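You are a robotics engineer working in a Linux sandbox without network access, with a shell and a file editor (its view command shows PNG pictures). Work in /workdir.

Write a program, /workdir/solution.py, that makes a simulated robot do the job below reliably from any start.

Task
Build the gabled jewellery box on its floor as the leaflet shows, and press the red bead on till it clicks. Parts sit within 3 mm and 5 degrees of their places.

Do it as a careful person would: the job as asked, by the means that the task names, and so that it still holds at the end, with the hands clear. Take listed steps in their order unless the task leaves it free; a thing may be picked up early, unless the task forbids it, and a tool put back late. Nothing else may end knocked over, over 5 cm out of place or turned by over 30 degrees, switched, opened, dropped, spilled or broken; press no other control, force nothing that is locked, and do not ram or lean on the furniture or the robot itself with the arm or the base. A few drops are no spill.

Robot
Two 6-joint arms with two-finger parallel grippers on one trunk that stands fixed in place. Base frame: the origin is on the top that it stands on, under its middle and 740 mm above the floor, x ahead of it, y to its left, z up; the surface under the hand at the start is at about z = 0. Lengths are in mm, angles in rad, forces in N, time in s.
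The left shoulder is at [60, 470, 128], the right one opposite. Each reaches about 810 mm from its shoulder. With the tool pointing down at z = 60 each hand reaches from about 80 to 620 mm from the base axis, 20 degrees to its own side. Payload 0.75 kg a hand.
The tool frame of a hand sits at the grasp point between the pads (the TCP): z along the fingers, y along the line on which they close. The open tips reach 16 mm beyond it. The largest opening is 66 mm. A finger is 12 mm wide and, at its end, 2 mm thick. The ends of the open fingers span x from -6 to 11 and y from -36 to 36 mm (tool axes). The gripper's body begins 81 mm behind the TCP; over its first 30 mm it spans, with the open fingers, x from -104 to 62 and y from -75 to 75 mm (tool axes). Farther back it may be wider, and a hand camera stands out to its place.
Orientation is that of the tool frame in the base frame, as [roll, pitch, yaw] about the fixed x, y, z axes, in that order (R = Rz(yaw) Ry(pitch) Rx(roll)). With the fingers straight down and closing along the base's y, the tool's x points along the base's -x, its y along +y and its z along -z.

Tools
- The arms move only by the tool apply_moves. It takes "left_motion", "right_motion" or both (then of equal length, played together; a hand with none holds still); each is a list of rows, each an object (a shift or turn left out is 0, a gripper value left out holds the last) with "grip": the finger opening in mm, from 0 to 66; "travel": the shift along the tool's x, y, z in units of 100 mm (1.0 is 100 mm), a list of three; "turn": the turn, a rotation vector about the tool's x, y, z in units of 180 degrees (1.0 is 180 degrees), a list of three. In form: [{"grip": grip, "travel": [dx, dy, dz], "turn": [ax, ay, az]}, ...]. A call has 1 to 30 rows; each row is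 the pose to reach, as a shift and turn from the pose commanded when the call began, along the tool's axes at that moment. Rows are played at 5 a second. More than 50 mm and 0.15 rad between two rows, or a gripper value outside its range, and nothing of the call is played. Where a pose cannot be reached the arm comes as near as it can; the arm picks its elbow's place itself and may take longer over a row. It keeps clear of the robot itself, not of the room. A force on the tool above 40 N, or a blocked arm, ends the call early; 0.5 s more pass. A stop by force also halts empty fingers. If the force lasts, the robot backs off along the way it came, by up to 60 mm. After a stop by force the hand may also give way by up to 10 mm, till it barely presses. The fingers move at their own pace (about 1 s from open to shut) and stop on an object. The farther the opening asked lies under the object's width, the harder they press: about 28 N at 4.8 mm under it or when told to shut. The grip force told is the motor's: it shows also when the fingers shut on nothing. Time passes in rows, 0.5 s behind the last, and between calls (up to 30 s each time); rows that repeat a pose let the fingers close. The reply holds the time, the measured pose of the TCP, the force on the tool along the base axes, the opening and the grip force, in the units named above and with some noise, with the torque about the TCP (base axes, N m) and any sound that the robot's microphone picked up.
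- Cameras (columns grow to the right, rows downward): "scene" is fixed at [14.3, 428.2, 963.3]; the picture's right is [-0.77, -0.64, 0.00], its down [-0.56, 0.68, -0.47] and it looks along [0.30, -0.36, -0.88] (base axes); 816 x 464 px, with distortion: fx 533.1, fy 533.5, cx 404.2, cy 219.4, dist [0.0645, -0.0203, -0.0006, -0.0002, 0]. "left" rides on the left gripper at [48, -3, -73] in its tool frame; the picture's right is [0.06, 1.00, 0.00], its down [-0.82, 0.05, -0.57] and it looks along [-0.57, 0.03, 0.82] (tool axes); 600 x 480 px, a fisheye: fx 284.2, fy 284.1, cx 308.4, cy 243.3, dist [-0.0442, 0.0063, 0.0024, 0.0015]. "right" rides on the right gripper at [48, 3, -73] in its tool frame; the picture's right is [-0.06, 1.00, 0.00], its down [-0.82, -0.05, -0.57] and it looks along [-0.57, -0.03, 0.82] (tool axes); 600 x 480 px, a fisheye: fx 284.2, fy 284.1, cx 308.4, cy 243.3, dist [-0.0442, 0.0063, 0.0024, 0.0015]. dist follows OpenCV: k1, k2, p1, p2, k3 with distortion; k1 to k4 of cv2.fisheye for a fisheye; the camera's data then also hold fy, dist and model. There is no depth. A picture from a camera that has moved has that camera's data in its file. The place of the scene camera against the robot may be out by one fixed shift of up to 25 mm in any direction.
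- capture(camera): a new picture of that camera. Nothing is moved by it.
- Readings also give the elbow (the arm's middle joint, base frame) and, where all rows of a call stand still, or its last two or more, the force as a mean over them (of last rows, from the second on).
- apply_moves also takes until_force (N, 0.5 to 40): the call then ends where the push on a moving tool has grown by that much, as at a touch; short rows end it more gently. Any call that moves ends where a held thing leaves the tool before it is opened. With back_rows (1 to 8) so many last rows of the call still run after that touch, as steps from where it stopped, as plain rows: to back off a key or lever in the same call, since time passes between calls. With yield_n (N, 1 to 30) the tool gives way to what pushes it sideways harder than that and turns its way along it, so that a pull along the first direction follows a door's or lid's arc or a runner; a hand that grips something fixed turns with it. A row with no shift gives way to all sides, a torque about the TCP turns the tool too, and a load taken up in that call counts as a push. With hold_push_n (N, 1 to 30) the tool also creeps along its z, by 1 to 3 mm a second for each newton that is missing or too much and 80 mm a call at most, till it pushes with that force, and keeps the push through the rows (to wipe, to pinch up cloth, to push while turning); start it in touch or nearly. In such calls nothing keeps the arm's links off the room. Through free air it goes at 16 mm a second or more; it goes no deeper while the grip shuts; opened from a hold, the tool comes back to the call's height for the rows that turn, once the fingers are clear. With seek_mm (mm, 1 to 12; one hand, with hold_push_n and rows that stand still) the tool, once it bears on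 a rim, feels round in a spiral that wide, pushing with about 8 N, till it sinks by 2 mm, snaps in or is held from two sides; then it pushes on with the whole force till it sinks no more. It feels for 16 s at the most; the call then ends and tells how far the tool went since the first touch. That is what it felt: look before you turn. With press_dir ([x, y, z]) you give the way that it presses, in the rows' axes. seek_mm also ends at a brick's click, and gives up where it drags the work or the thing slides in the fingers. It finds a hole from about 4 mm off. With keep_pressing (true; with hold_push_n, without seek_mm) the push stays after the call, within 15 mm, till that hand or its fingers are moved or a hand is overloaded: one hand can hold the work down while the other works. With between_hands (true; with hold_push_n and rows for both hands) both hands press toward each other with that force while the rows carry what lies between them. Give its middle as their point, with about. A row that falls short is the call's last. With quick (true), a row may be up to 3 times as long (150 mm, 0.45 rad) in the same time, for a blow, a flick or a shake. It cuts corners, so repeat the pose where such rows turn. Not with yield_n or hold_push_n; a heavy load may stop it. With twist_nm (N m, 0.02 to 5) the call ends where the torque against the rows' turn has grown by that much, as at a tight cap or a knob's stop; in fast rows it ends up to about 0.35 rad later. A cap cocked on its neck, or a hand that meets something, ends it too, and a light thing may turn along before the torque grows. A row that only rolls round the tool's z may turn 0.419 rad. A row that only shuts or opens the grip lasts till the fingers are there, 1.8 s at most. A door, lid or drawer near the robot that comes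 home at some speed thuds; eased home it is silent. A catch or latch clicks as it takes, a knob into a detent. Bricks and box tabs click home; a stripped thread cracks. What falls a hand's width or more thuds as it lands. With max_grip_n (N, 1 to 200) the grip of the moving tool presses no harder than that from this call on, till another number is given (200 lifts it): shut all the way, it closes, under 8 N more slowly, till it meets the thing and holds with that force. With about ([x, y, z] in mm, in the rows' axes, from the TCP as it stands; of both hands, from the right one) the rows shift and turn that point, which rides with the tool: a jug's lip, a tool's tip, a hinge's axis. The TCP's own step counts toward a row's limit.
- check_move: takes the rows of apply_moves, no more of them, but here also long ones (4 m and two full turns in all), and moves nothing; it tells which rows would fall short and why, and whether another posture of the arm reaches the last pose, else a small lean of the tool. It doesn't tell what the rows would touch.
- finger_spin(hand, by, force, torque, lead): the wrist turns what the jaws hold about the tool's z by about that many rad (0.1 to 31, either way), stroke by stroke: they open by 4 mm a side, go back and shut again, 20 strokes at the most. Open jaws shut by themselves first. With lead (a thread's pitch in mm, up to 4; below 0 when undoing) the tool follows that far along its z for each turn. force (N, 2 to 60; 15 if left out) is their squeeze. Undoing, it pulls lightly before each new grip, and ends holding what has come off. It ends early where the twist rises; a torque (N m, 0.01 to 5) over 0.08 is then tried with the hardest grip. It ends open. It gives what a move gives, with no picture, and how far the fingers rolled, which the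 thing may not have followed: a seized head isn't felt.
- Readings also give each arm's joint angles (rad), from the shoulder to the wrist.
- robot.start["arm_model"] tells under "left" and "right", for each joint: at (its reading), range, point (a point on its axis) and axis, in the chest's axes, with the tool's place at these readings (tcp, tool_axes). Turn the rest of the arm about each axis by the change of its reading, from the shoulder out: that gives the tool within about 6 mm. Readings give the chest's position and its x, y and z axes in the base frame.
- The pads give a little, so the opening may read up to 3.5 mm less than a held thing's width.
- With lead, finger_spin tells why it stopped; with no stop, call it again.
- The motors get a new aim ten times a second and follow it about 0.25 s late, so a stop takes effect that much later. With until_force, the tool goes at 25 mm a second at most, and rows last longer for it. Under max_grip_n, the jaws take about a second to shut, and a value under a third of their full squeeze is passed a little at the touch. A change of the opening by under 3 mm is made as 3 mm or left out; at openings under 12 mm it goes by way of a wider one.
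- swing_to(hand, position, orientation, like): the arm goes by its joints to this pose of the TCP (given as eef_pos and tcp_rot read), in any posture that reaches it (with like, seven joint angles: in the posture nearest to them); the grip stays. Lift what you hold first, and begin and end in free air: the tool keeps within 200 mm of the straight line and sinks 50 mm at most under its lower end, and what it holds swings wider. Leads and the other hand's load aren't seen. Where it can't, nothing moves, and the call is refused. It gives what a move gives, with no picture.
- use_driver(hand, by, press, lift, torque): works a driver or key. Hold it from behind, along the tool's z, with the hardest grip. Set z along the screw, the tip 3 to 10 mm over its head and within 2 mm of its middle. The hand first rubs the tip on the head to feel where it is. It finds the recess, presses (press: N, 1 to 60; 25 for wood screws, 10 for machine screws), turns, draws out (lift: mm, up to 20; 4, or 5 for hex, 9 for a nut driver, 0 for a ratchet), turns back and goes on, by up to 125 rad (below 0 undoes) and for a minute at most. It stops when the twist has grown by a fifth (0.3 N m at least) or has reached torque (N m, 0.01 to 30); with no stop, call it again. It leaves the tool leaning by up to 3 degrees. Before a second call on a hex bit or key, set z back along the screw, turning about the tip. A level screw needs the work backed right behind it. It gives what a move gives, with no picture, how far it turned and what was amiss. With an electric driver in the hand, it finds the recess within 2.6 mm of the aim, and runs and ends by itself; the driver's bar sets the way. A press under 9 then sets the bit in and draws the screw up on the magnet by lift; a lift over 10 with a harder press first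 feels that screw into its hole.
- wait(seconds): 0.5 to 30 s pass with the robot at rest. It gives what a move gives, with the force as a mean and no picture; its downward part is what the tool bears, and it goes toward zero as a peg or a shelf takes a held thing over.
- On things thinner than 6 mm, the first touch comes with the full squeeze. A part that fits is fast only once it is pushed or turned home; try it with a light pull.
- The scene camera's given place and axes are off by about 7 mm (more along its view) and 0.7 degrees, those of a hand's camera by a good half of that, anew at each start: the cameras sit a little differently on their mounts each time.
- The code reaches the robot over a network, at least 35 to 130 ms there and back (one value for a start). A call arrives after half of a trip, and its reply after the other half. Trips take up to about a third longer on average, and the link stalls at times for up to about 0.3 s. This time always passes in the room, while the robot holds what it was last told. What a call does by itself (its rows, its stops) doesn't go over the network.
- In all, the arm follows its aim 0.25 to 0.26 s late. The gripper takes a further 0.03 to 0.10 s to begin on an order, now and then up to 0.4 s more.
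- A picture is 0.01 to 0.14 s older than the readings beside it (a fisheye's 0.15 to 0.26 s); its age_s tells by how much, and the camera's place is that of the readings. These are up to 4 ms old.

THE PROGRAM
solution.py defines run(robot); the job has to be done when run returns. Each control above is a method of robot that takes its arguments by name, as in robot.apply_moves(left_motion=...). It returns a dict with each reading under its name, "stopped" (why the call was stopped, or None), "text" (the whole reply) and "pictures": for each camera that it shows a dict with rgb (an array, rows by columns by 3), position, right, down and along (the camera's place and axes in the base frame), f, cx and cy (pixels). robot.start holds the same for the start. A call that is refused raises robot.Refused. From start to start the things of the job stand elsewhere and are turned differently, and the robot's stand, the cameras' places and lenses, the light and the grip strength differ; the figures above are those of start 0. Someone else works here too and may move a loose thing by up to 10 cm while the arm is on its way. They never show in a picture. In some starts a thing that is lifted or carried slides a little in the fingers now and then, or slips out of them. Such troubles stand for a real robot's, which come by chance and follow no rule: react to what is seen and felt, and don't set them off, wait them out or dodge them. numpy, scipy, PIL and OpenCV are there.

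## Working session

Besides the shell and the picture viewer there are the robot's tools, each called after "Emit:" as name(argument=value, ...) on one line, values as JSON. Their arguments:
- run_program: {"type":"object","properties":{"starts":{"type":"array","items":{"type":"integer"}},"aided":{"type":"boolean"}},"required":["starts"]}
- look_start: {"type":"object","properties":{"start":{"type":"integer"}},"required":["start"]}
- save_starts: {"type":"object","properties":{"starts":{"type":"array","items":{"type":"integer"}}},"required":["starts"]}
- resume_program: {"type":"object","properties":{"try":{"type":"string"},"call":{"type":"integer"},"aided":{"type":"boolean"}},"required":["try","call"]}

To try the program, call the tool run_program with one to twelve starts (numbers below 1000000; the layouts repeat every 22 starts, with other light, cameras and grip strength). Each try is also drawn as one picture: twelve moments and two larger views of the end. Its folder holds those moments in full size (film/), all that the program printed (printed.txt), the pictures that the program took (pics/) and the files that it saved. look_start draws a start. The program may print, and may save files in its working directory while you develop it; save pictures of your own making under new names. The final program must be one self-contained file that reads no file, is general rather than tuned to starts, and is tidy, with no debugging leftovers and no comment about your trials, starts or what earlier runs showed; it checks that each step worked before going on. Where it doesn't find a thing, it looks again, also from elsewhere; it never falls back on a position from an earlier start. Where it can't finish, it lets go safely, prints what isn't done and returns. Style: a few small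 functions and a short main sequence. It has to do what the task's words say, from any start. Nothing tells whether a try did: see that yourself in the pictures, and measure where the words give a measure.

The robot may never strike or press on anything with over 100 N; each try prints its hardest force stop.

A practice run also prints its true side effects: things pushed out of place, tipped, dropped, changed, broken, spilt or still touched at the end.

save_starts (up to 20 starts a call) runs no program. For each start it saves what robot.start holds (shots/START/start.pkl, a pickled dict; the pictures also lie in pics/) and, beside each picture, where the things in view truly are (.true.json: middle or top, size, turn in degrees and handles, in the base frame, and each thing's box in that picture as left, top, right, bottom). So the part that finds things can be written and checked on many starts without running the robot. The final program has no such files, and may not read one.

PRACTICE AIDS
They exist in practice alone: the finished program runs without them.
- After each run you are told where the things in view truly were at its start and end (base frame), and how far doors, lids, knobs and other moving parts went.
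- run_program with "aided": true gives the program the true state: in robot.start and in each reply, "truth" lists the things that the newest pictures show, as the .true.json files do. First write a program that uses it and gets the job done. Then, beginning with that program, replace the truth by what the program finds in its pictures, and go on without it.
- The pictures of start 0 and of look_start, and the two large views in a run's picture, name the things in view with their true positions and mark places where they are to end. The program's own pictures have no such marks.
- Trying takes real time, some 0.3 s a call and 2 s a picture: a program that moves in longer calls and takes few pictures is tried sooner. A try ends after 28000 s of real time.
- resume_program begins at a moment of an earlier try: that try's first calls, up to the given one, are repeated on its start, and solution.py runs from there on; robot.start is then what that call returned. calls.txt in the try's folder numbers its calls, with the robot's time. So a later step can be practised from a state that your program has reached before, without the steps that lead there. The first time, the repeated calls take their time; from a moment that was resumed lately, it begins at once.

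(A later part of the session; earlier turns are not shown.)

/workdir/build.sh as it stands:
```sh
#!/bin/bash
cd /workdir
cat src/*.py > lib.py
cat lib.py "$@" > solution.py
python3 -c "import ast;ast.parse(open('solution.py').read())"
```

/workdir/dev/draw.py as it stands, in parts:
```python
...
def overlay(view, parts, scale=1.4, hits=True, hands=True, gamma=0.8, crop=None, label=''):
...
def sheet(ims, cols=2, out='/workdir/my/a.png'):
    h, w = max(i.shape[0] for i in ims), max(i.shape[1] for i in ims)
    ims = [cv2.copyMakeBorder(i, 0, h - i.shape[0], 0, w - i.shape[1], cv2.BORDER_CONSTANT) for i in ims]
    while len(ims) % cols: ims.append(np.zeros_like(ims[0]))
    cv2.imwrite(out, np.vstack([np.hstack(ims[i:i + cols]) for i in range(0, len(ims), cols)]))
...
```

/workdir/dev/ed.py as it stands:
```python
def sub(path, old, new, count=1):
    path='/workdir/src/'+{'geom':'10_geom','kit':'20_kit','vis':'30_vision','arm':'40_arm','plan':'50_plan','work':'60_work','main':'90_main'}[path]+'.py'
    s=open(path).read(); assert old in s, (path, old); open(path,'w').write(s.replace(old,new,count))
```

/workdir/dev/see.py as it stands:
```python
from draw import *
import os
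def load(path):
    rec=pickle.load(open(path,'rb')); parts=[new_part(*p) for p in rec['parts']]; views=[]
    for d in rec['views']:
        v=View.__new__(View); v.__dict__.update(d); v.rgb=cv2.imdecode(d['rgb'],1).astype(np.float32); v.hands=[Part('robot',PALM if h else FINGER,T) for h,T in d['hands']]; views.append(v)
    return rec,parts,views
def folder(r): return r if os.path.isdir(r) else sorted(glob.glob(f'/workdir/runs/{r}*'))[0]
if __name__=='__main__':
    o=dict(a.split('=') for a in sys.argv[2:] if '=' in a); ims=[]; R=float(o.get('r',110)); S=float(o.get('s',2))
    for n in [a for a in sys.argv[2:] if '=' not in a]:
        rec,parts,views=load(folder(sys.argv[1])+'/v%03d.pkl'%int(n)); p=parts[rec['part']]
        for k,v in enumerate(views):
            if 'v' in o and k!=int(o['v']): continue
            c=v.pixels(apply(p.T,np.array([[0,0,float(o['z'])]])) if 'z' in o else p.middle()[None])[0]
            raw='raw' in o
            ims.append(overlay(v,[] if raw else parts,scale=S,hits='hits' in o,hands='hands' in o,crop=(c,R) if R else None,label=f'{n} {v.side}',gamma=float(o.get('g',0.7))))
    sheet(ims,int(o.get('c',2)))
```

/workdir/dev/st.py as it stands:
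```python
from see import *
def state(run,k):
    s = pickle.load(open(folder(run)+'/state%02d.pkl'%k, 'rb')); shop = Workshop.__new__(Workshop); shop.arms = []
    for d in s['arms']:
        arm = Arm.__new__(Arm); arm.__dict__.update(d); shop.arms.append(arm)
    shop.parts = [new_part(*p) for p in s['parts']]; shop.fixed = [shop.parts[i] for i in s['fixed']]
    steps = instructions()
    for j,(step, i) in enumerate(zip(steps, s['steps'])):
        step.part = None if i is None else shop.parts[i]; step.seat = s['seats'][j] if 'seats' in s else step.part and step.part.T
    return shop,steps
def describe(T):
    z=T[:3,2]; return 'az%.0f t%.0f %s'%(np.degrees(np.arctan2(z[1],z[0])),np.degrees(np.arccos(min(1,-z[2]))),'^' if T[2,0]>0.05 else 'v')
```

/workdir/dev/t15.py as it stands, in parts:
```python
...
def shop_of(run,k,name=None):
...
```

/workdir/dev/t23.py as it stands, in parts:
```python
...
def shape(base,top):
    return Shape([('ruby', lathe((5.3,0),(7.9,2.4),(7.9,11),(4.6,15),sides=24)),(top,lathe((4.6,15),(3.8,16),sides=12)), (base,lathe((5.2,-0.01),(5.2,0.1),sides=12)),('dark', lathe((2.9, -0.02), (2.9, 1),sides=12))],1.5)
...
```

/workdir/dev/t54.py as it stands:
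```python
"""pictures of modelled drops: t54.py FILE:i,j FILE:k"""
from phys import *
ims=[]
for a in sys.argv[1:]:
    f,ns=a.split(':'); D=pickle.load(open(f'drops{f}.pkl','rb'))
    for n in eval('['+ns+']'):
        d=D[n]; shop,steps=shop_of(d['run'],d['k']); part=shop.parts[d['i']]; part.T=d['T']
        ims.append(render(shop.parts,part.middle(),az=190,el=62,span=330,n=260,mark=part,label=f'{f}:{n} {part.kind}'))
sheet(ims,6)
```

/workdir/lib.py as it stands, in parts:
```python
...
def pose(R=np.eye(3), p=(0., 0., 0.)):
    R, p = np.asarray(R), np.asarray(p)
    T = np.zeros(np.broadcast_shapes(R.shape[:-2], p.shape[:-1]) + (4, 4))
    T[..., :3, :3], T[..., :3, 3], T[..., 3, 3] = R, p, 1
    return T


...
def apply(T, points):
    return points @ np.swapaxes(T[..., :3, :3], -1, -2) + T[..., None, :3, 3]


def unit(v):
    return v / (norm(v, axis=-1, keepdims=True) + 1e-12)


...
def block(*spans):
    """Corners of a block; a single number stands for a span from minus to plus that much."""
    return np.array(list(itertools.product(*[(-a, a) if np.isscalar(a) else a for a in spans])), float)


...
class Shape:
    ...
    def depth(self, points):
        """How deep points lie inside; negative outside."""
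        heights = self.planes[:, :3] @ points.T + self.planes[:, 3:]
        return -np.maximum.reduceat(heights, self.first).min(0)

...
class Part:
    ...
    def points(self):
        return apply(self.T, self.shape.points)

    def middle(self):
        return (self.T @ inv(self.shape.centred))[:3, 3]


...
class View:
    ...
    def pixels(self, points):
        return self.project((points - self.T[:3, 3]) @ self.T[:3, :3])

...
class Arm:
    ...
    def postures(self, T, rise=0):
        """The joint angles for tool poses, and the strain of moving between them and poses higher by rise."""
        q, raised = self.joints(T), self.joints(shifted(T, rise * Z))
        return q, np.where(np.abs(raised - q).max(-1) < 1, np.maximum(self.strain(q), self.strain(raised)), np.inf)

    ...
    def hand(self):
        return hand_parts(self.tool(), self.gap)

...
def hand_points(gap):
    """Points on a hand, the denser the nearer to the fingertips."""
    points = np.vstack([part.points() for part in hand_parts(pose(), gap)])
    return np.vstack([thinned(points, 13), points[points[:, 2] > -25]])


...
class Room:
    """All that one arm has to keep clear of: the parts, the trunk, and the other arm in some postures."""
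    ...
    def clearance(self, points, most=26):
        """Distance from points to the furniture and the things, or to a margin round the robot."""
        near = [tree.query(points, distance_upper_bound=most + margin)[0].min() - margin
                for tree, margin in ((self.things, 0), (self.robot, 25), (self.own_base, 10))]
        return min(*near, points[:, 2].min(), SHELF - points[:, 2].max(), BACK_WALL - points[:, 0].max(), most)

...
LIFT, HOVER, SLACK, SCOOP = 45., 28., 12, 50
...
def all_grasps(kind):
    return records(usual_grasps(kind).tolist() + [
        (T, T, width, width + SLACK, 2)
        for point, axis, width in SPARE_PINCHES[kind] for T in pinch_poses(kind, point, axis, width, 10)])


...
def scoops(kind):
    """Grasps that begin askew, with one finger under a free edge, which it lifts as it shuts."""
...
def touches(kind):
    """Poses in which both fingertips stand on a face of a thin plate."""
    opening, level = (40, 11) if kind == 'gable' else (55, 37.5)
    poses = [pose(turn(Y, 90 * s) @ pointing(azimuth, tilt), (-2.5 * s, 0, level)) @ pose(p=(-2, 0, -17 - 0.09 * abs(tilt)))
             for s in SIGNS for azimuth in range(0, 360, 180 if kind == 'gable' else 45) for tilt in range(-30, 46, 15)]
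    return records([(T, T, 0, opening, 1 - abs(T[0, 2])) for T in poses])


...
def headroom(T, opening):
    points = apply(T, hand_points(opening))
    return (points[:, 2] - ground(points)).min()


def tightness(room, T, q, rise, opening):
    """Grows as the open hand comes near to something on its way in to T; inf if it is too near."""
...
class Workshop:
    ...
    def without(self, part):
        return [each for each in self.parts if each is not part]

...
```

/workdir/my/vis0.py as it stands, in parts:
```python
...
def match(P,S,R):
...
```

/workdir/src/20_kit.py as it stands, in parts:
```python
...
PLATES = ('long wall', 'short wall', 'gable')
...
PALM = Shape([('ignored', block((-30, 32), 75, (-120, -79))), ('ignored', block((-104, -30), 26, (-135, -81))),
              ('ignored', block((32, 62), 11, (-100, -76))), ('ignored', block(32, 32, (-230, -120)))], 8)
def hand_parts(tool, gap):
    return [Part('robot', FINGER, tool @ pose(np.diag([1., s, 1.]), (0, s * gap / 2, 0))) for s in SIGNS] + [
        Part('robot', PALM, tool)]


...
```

View /workdir/my/a.png

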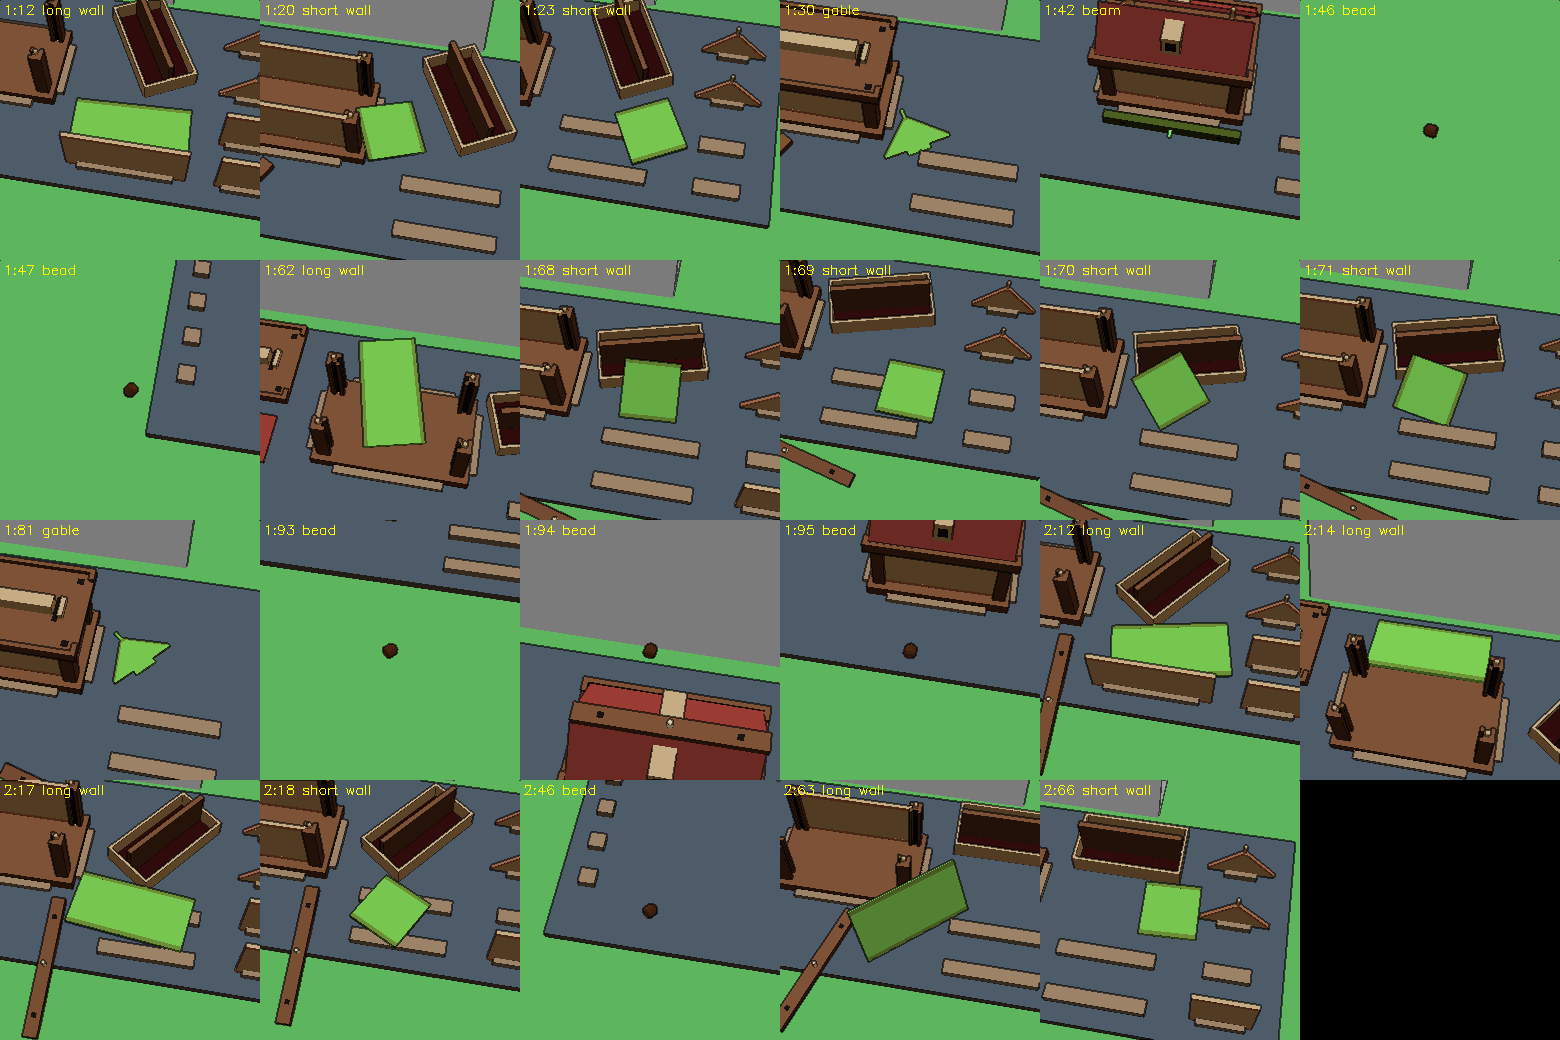

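```bash
cd /workdir/dev && export OMP_NUM_THREADS=1 && cat > t55.py <<'E'
"""why no grasp: t55.py FILE:i,j"""
from t15 import *
import collections
for a in sys.argv[1:]:
    f,ns=a.split(':'); D=pickle.load(open(f'drops{f}.pkl','rb'))
    for n in eval('['+ns+']'):
        d=D[n]; shop,steps=shop_of(d['run'],d['k']); part=shop.parts[d['i']]; part.T=d['T']
        print(f,n,part.kind,part.middle().round())
        for arm in shop.arms:
            room=Room(arm,shop.without(part))
            for name,g in (('pinch',all_grasps(part.kind)),('scoop',scoops(part.kind)),('touch',touches(part.kind) if part.kind in PLATES else [])):
                if not len(g): continue
                S=part.T@g.start; q,st=arm.postures(S,LIFT); c=collections.Counter(); best=(-9,)
                for k in range(len(g)):
                    T=S[k]; hand=hand_points(g.opening[k])
                    if headroom(T,g.opening[k])<0.5: c['ground']+=1; continue
                    tips,rest=hand[hand[:,2]>-5],hand[hand[:,2]<=-5]
                    a_,b_=room.clearance(apply(T,rest),14),room.clearance(apply(T,tips),10)
                    if b_<0.5: c['tips']+=1; continue
                    if a_<4.5: c['rest']+=1; best=max(best,(a_,st[k])); continue
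                    if st[k]==np.inf: c['reach']+=1; continue
                    c['ok' if tightness(room,T,q[k],LIFT,g.opening[k])<np.inf else 'way']+=1
                print('   ',arm.side,name,dict(c),np.round(best,1))
E
python3 t55.py 1:12,20,23,30,62,68,69,81 2:12,14,17,18,66; sleep 240; wc -l /tmp/r?.txt
```

```text
1 12 long wall [ -83. -203.   25.]
    left pinch {'ground': 1152} [-9]
    left scoop {'ground': 2438, 'rest': 23, 'tips': 15} [1.2 inf]
    left touch {'ground': 48, 'rest': 35, 'reach': 12, 'tips': 1} [3.2 inf]
    right pinch {'ground': 1152} [-9]
    right scoop {'ground': 2438, 'rest': 23, 'tips': 15} [1.2 0. ]
    right touch {'ground': 48, 'rest': 35, 'ok': 10, 'tips': 1, 'reach': 2} [3.2 0. ]
1 20 short wall [  -9. -120.   25.]
    left pinch {'ground': 864} [-9]
    left scoop {'ground': 1968} [-9]
    left touch {'rest': 35, 'reach': 8, 'ground': 52, 'tips': 1} [3.8 inf]
    right pinch {'ground': 864} [-9]
    right scoop {'ground': 1968} [-9]
    right touch {'rest': 35, 'ok': 5, 'ground': 52, 'reach': 3, 'tips': 1} [3.8 0. ]
1 23 short wall [ -70. -260.   25.]
    left pinch {'ground': 864} [-9]
    left scoop {'ground': 1951, 'rest': 16, 'tips': 1} [2.3 inf]
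    left touch {'ground': 48, 'rest': 8, 'reach': 40} [4.4 inf]
    right pinch {'ground': 864} [-9]
    right scoop {'ground': 1951, 'rest': 16, 'tips': 1} [1.2 0. ]
    right touch {'ground': 48, 'rest': 10, 'ok': 34, 'reach': 4} [4.4 0. ]
1 30 gable [ -37. -128.   15.]
    left pinch {'ground': 630} [-9]
    left scoop {'ground': 2046, 'rest': 2} [0.4 inf]
    left touch {'ground': 16, 'reach': 3, 'rest': 5} [ 1. inf]
    right pinch {'ground': 630} [-9]
    right scoop {'ground': 2046, 'rest': 2} [0.4 inf]
    right touch {'ground': 16, 'ok': 3, 'rest': 5} [1.  0.6]
1 62 long wall [50. 16. 31.]
    left pinch {'ground': 1152} [-9]
    left scoop {'ground': 2349, 'rest': 126, 'reach': 1} [3.7 0.9]
    left touch {'ground': 64, 'rest': 21, 'reach': 10, 'ok': 1} [3.8 inf]
    right pinch {'ground': 1152} [-9]
    right scoop {'ground': 2349, 'rest': 126, 'reach': 1} [3.7 inf]
    right touch {'ground': 64, 'rest': 21, 'ok': 10, 'reach': 1} [3.8 inf]
1 68 short wall [ -10. -193.   32.]
    left pinch {'ground': 858, 'rest': 6} [0.6 inf]
    left scoop {'ground': 1752, 'rest': 170, 'tips': 46} [ 1. inf]
    left touch {'ground': 51, 'reach': 36, 'rest': 9} [3.2 inf]
    right pinch {'ground': 858, 'rest': 6} [0.6 inf]
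    right scoop {'ground': 1752, 'rest': 170, 'tips': 46} [1. 0.]
    right touch {'ground': 51, 'ok': 26, 'reach': 10, 'rest': 9} [3.2 inf]
1 69 short wall [ -83. -248.   26.]
    left pinch {'ground': 864} [-9]
    left scoop {'ground': 1935, 'reach': 3, 'rest': 28, 'tips': 2} [4.4 inf]
    left touch {'ground': 48, 'rest': 5, 'reach': 43} [ 2. inf]
    right pinch {'ground': 864} [-9]
    right scoop {'ground': 1935, 'rest': 31, 'tips': 2} [1.2 0. ]
    right touch {'ground': 48, 'rest': 7, 'ok': 36, 'reach': 5} [2. 0.]
1 81 gable [  13. -143.   15.]
    left pinch {'ground': 628, 'rest': 2} [1.1 inf]
    left scoop {'ground': 2046, 'rest': 2} [0.5 inf]
    left touch {'rest': 6, 'ground': 16, 'reach': 2} [3.4 inf]
    right pinch {'ground': 628, 'rest': 2} [1.1 inf]
    right scoop {'ground': 2046, 'rest': 2} [0.5 0. ]
    right touch {'rest': 6, 'ground': 16, 'reach': 2} [3.4 0. ]
2 12 long wall [ -78. -219.   26.]
    left pinch {'ground': 1152} [-9]
    left scoop {'ground': 2418, 'rest': 36, 'tips': 22} [1.1 inf]
    left touch {'ground': 48, 'rest': 36, 'reach': 11, 'tips': 1} [4.5 inf]
    right pinch {'ground': 1152} [-9]
    right scoop {'ground': 2418, 'rest': 36, 'tips': 22} [1.1 0. ]
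    right touch {'ground': 48, 'rest': 36, 'ok': 10, 'tips': 1, 'reach': 1} [4.5 0. ]
2 14 long wall [87.  1. 23.]
    left pinch {'ground': 1152} [-9]
    left scoop {'ground': 2476} [-9]
    left touch {'rest': 32, 'reach': 16, 'ground': 48} [4.3 inf]
    right pinch {'ground': 1152} [-9]
    right scoop {'ground': 2476} [-9]
    right touch {'rest': 32, 'reach': 12, 'ok': 4, 'ground': 48} [4.3 inf]
2 17 long wall [ -81. -177.   26.]
    left pinch {'ground': 1152} [-9]
    left scoop {'ground': 2420, 'rest': 54, 'tips': 2} [1.5 inf]
    left touch {'rest': 11, 'reach': 37, 'ground': 48} [3.6 inf]
    right pinch {'ground': 1152} [-9]
    right scoop {'ground': 2420, 'rest': 54, 'tips': 2} [1.3 0. ]
    right touch {'rest': 11, 'ok': 31, 'reach': 6, 'ground': 48} [3.6 0. ]
2 18 short wall [ -95. -189.   26.]
    left pinch {'ground': 864} [-9]
    left scoop {'ground': 1922, 'rest': 32, 'tips': 3, 'reach': 11} [3.8 inf]
    left touch {'ground': 48, 'reach': 37, 'rest': 11} [4.5 inf]
    right pinch {'ground': 864} [-9]
    right scoop {'ground': 1922, 'rest': 33, 'tips': 3, 'way': 10} [3.8 0. ]
    right touch {'ground': 48, 'ok': 37, 'rest': 11} [4.5 0. ]
2 66 short wall [  -0. -271.   15.]
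    left pinch {'ground': 864} [-9]
    left scoop {'ground': 1968} [-9]
    left touch {'reach': 16, 'ground': 64, 'rest': 16} [3.9 inf]
    right pinch {'ground': 864} [-9]
    right scoop {'ground': 1968} [-9]
    right touch {'ok': 16, 'ground': 64, 'rest': 16} [3.9 0. ]
  144 /tmp/r1.txt
  141 /tmp/r2.txt
  285 total
```

```bash
cat /tmp/r1.txt /tmp/r2.txt | python3 -c "
import sys,re,collections
c=collections.defaultdict(collections.Counter)
for l in sys.stdin:
    k=re.match(r'\d+ ([a-z ]+) \[',l).group(1); r=l.split(']: ')[1]
    c[k]['way' if 'no clear' in r else 'FAIL' if '!!' in r else 'drag' if 'drag' in r else 'scoop' if 'holdS' in r else 'hand' if 'H' in r else 'table' if 'put' in r else 'direct']+=1
for k in c: print(k,dict(c[k]))
"; tail -n +103 /tmp/r1.txt | grep '!!'; tail -n +73 /tmp/r2.txt | grep '!!'
```

```text
post {'direct': 21, 'scoop': 4, 'hand': 45, 'way': 1, 'FAIL': 1}
long wall {'FAIL': 6, 'scoop': 15, 'hand': 4, 'direct': 10, 'way': 1}
short wall {'direct': 6, 'scoop': 17, 'FAIL': 8, 'way': 3, 'hand': 2}
insert {'direct': 14, 'hand': 1, 'scoop': 3}
frame {'direct': 18}
gable {'FAIL': 3, 'hand': 16, 'scoop': 11, 'direct': 1, 'drag': 5}
panel {'direct': 18, 'table': 11, 'scoop': 2, 'hand': 4, 'way': 1}
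beam {'FAIL': 3, 'direct': 15}
bead {'table': 2, 'FAIL': 11, 'direct': 2}
130 gable [   5. -158.   15.] up [1. 0. 0.]: !! the gable is out of reach 0s
141 bead [-116.  245.   20.] up [-0.6  0.8  0. ]: !! the bead is out of reach 2s
142 bead [-354.  212.    8.] up [ 0.9 -0.5 -0. ]: !! the bead is out of reach 2s
143 bead [-59. 220.  20.] up [ 0.6  0.8 -0. ]: !! the bead is out of reach 2s
89 panel [-53. 185.  23.] up [ 0.4  0.  -0.9]: holdSl 2.5 | holdHr 2.1 | !! no clear way for the right arm 11s
104 post [ 35. 126.  20.] up [-1.  0.  0.]: !! the post is out of reach 0s
105 long wall [37. -8. 31.] up [-1. -0.  0.]: !! the long wall is out of reach 2s
135 beam [-90.   7.  21.] up [-1.  0. -0.]: !! the beam is out of reach 2s
136 beam [-101.   17.   21.] up [-1. -0. -0.]: !! the beam is out of reach 1s
138 bead [145. -70.   8.] up [ 0.3 -1.  -0. ]: !! the bead is out of reach 2s
140 bead [-52. 220.  20.] up [-0.9 -0.4 -0. ]: !! the bead is out of reach 2s
```

```bash
cd /workdir
cd dev && export OMP_NUM_THREADS=1 && cat > t56.py <<'E'
"""views that show the other hand along its x axis"""
from see import *
best=[]
for run in ('044_start27','043_start13','043_start0'):
  for f in sorted(glob.glob(folder(run)+'/v*.pkl')):
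    r=pickle.load(open(f,'rb'))
    if r['tag']!='locate' or len(r['views'])!=2: continue
    for k,d in enumerate(r['views']):
        T=d['hands'][5][1]; c=apply(T,np.array([[0,0,-60.]]))[0]; s=c-d['T'][:3,3]
        if unit(s)@d['T'][:3,2]>0.75: best.append((abs(unit(s)@T[:3,0])-norm(s)/800,f,k,unit(s)@T[:3,0]))
best.sort(reverse=True); ims=[]; seen=[]
for sc,f,k,sg in best:
    if any(f[:-7]==g[:-7] and abs(int(f[-7:-4])-int(g[-7:-4]))<9 for g in seen): continue
    seen.append(f); rec,parts,views=load(f); v=views[k]; v.hands=v.hands[3:]
    c=v.pixels(apply(v.hands[2].T,np.array([[0,0,-55.]])))[0]
    ims.append(overlay(v,[],scale=2,hits=False,crop=(c,170),gamma=0.45,label=f[14:]+' %.2f'%sg))
    if len(ims)==4: break
sheet(ims,2)
E
python3 t56.py
```

```text
(no output)
```

View /workdir/my/a.png

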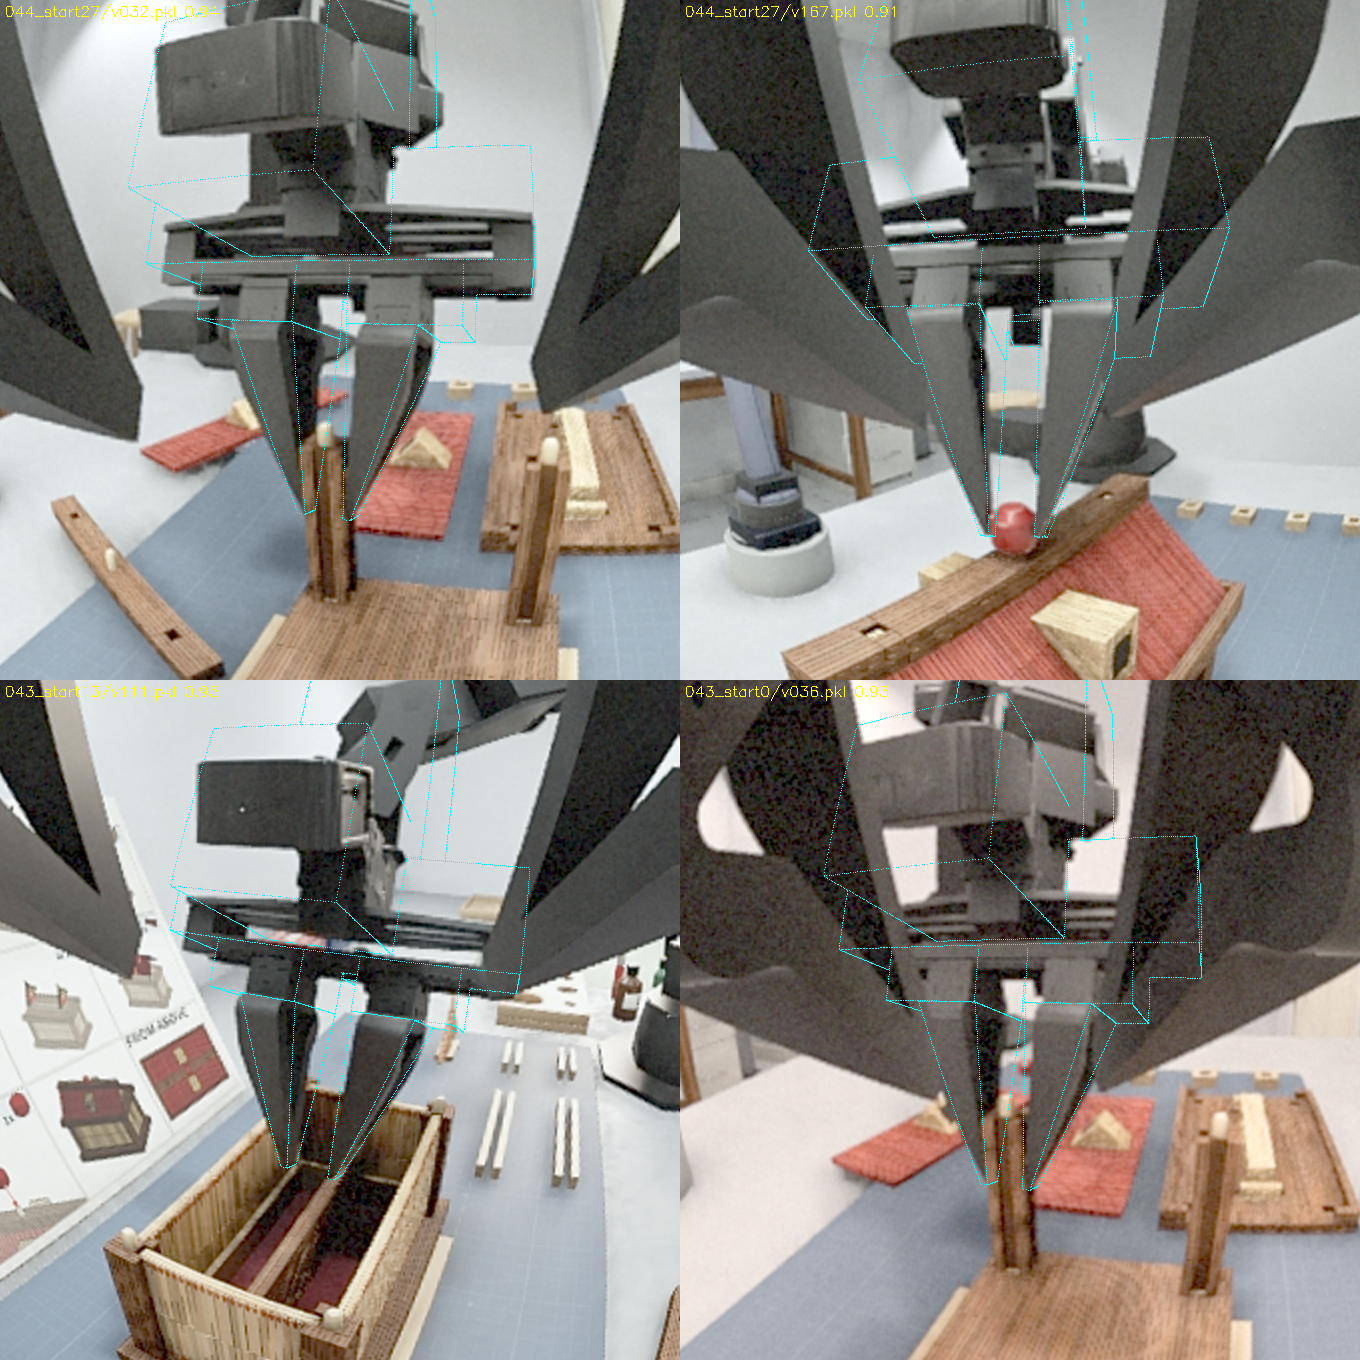

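```bash
cd /workdir/dev && export OMP_NUM_THREADS=1 && cat > /tmp/e.py <<'E'
from ed import sub
sub('kit',"block((-24, 33), (2.5, 43), (-85, -58))","block((-24, 33), (2.5, 30), (-85, -58))")
sub('kit',"block((-30, 32), 75, (-120, -79))","block((-30, 32), 72, (-120, -81))")
E
PYTHONPATH=. python3 /tmp/e.py; ../build.sh; ls ../runs/045_start18/act*| head; cat > /tmp/t.py <<'E'
from t15 import *
rec,parts,views=load(folder('045_start18')+'/v036.pkl'); part=parts[rec['part']]; T=views[0].hands[2].T
print(T.round(2)); T=T.copy(); T[2,3]=36.5; T[:2,3]+=[3.5,3.9]
for p in parts:
    if p is part: continue
    P=apply(inv(T),p.points())
    for h in hand_parts(pose(),28):
        d=h.shape.depth(apply(inv(h.T),P))
        if d.max()>-15: print(p.kind,p.middle().round(),'palm' if h.shape is PALM else 'finger','%.1f'%-d.max(),P[d.argmax()].round(1), p.points()[d.argmax()].round())
print(len(hand_points(28)))
E
PYTHONPATH=. python3 /tmp/t.py
```

```text
../runs/045_start18/act0157.pkl
../runs/045_start18/act0270.pkl
../runs/045_start18/act0283.pkl
../runs/045_start18/act0291.pkl
../runs/045_start18/act0303.pkl
../runs/045_start18/act0310.pkl
../runs/045_start18/act0322.pkl
../runs/045_start18/act0329.pkl
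../runs/045_start18/act0341.pkl
../runs/045_start18/act0350.pklTraceback (most recent call last):
  File "/tmp/t.py", line 1, in <module>
    from t15 import *
  File "/workdir/dev/t15.py", line 1, in <module>
    from st import *
  File "/workdir/dev/st.py", line 1, in <module>
    from see import *
  File "/workdir/dev/see.py", line 1, in <module>
    from draw import *
  File "/workdir/dev/draw.py", line 3, in <module>
    from lib import *
  File "/workdir/lib.py", line 11, in <module>
    import cv2
ModuleNotFoundError: No module named 'cv2'
```

```bash
cd /workdir/dev && export OMP_NUM_THREADS=1 && echo $PYTHONPATH; cp /tmp/t.py tt.py; python3 tt.py
```

```text
[[  -0.2     0.98    0.02 -108.68]
 [   0.98    0.2     0.01  -76.6 ]
 [   0.      0.02   -1.     74.8 ]
 [   0.      0.      0.      1.  ]]
board [-15.   0.  14.] finger 8.0 [ -4.9 -22.   24. ] [-125.  -82.   12.]
board [-15.   0.  14.] finger 8.6 [-6.4  5.8 24.6] [-98. -78.  12.]
post [-41. -80.  64.] finger 8.4 [-26.1  53.6 -66.4] [-49. -88. 104.]
post [-41. -80.  64.] palm 7.5 [-20.7  61.5 -73.5] [-42. -82. 111.]
1010
```

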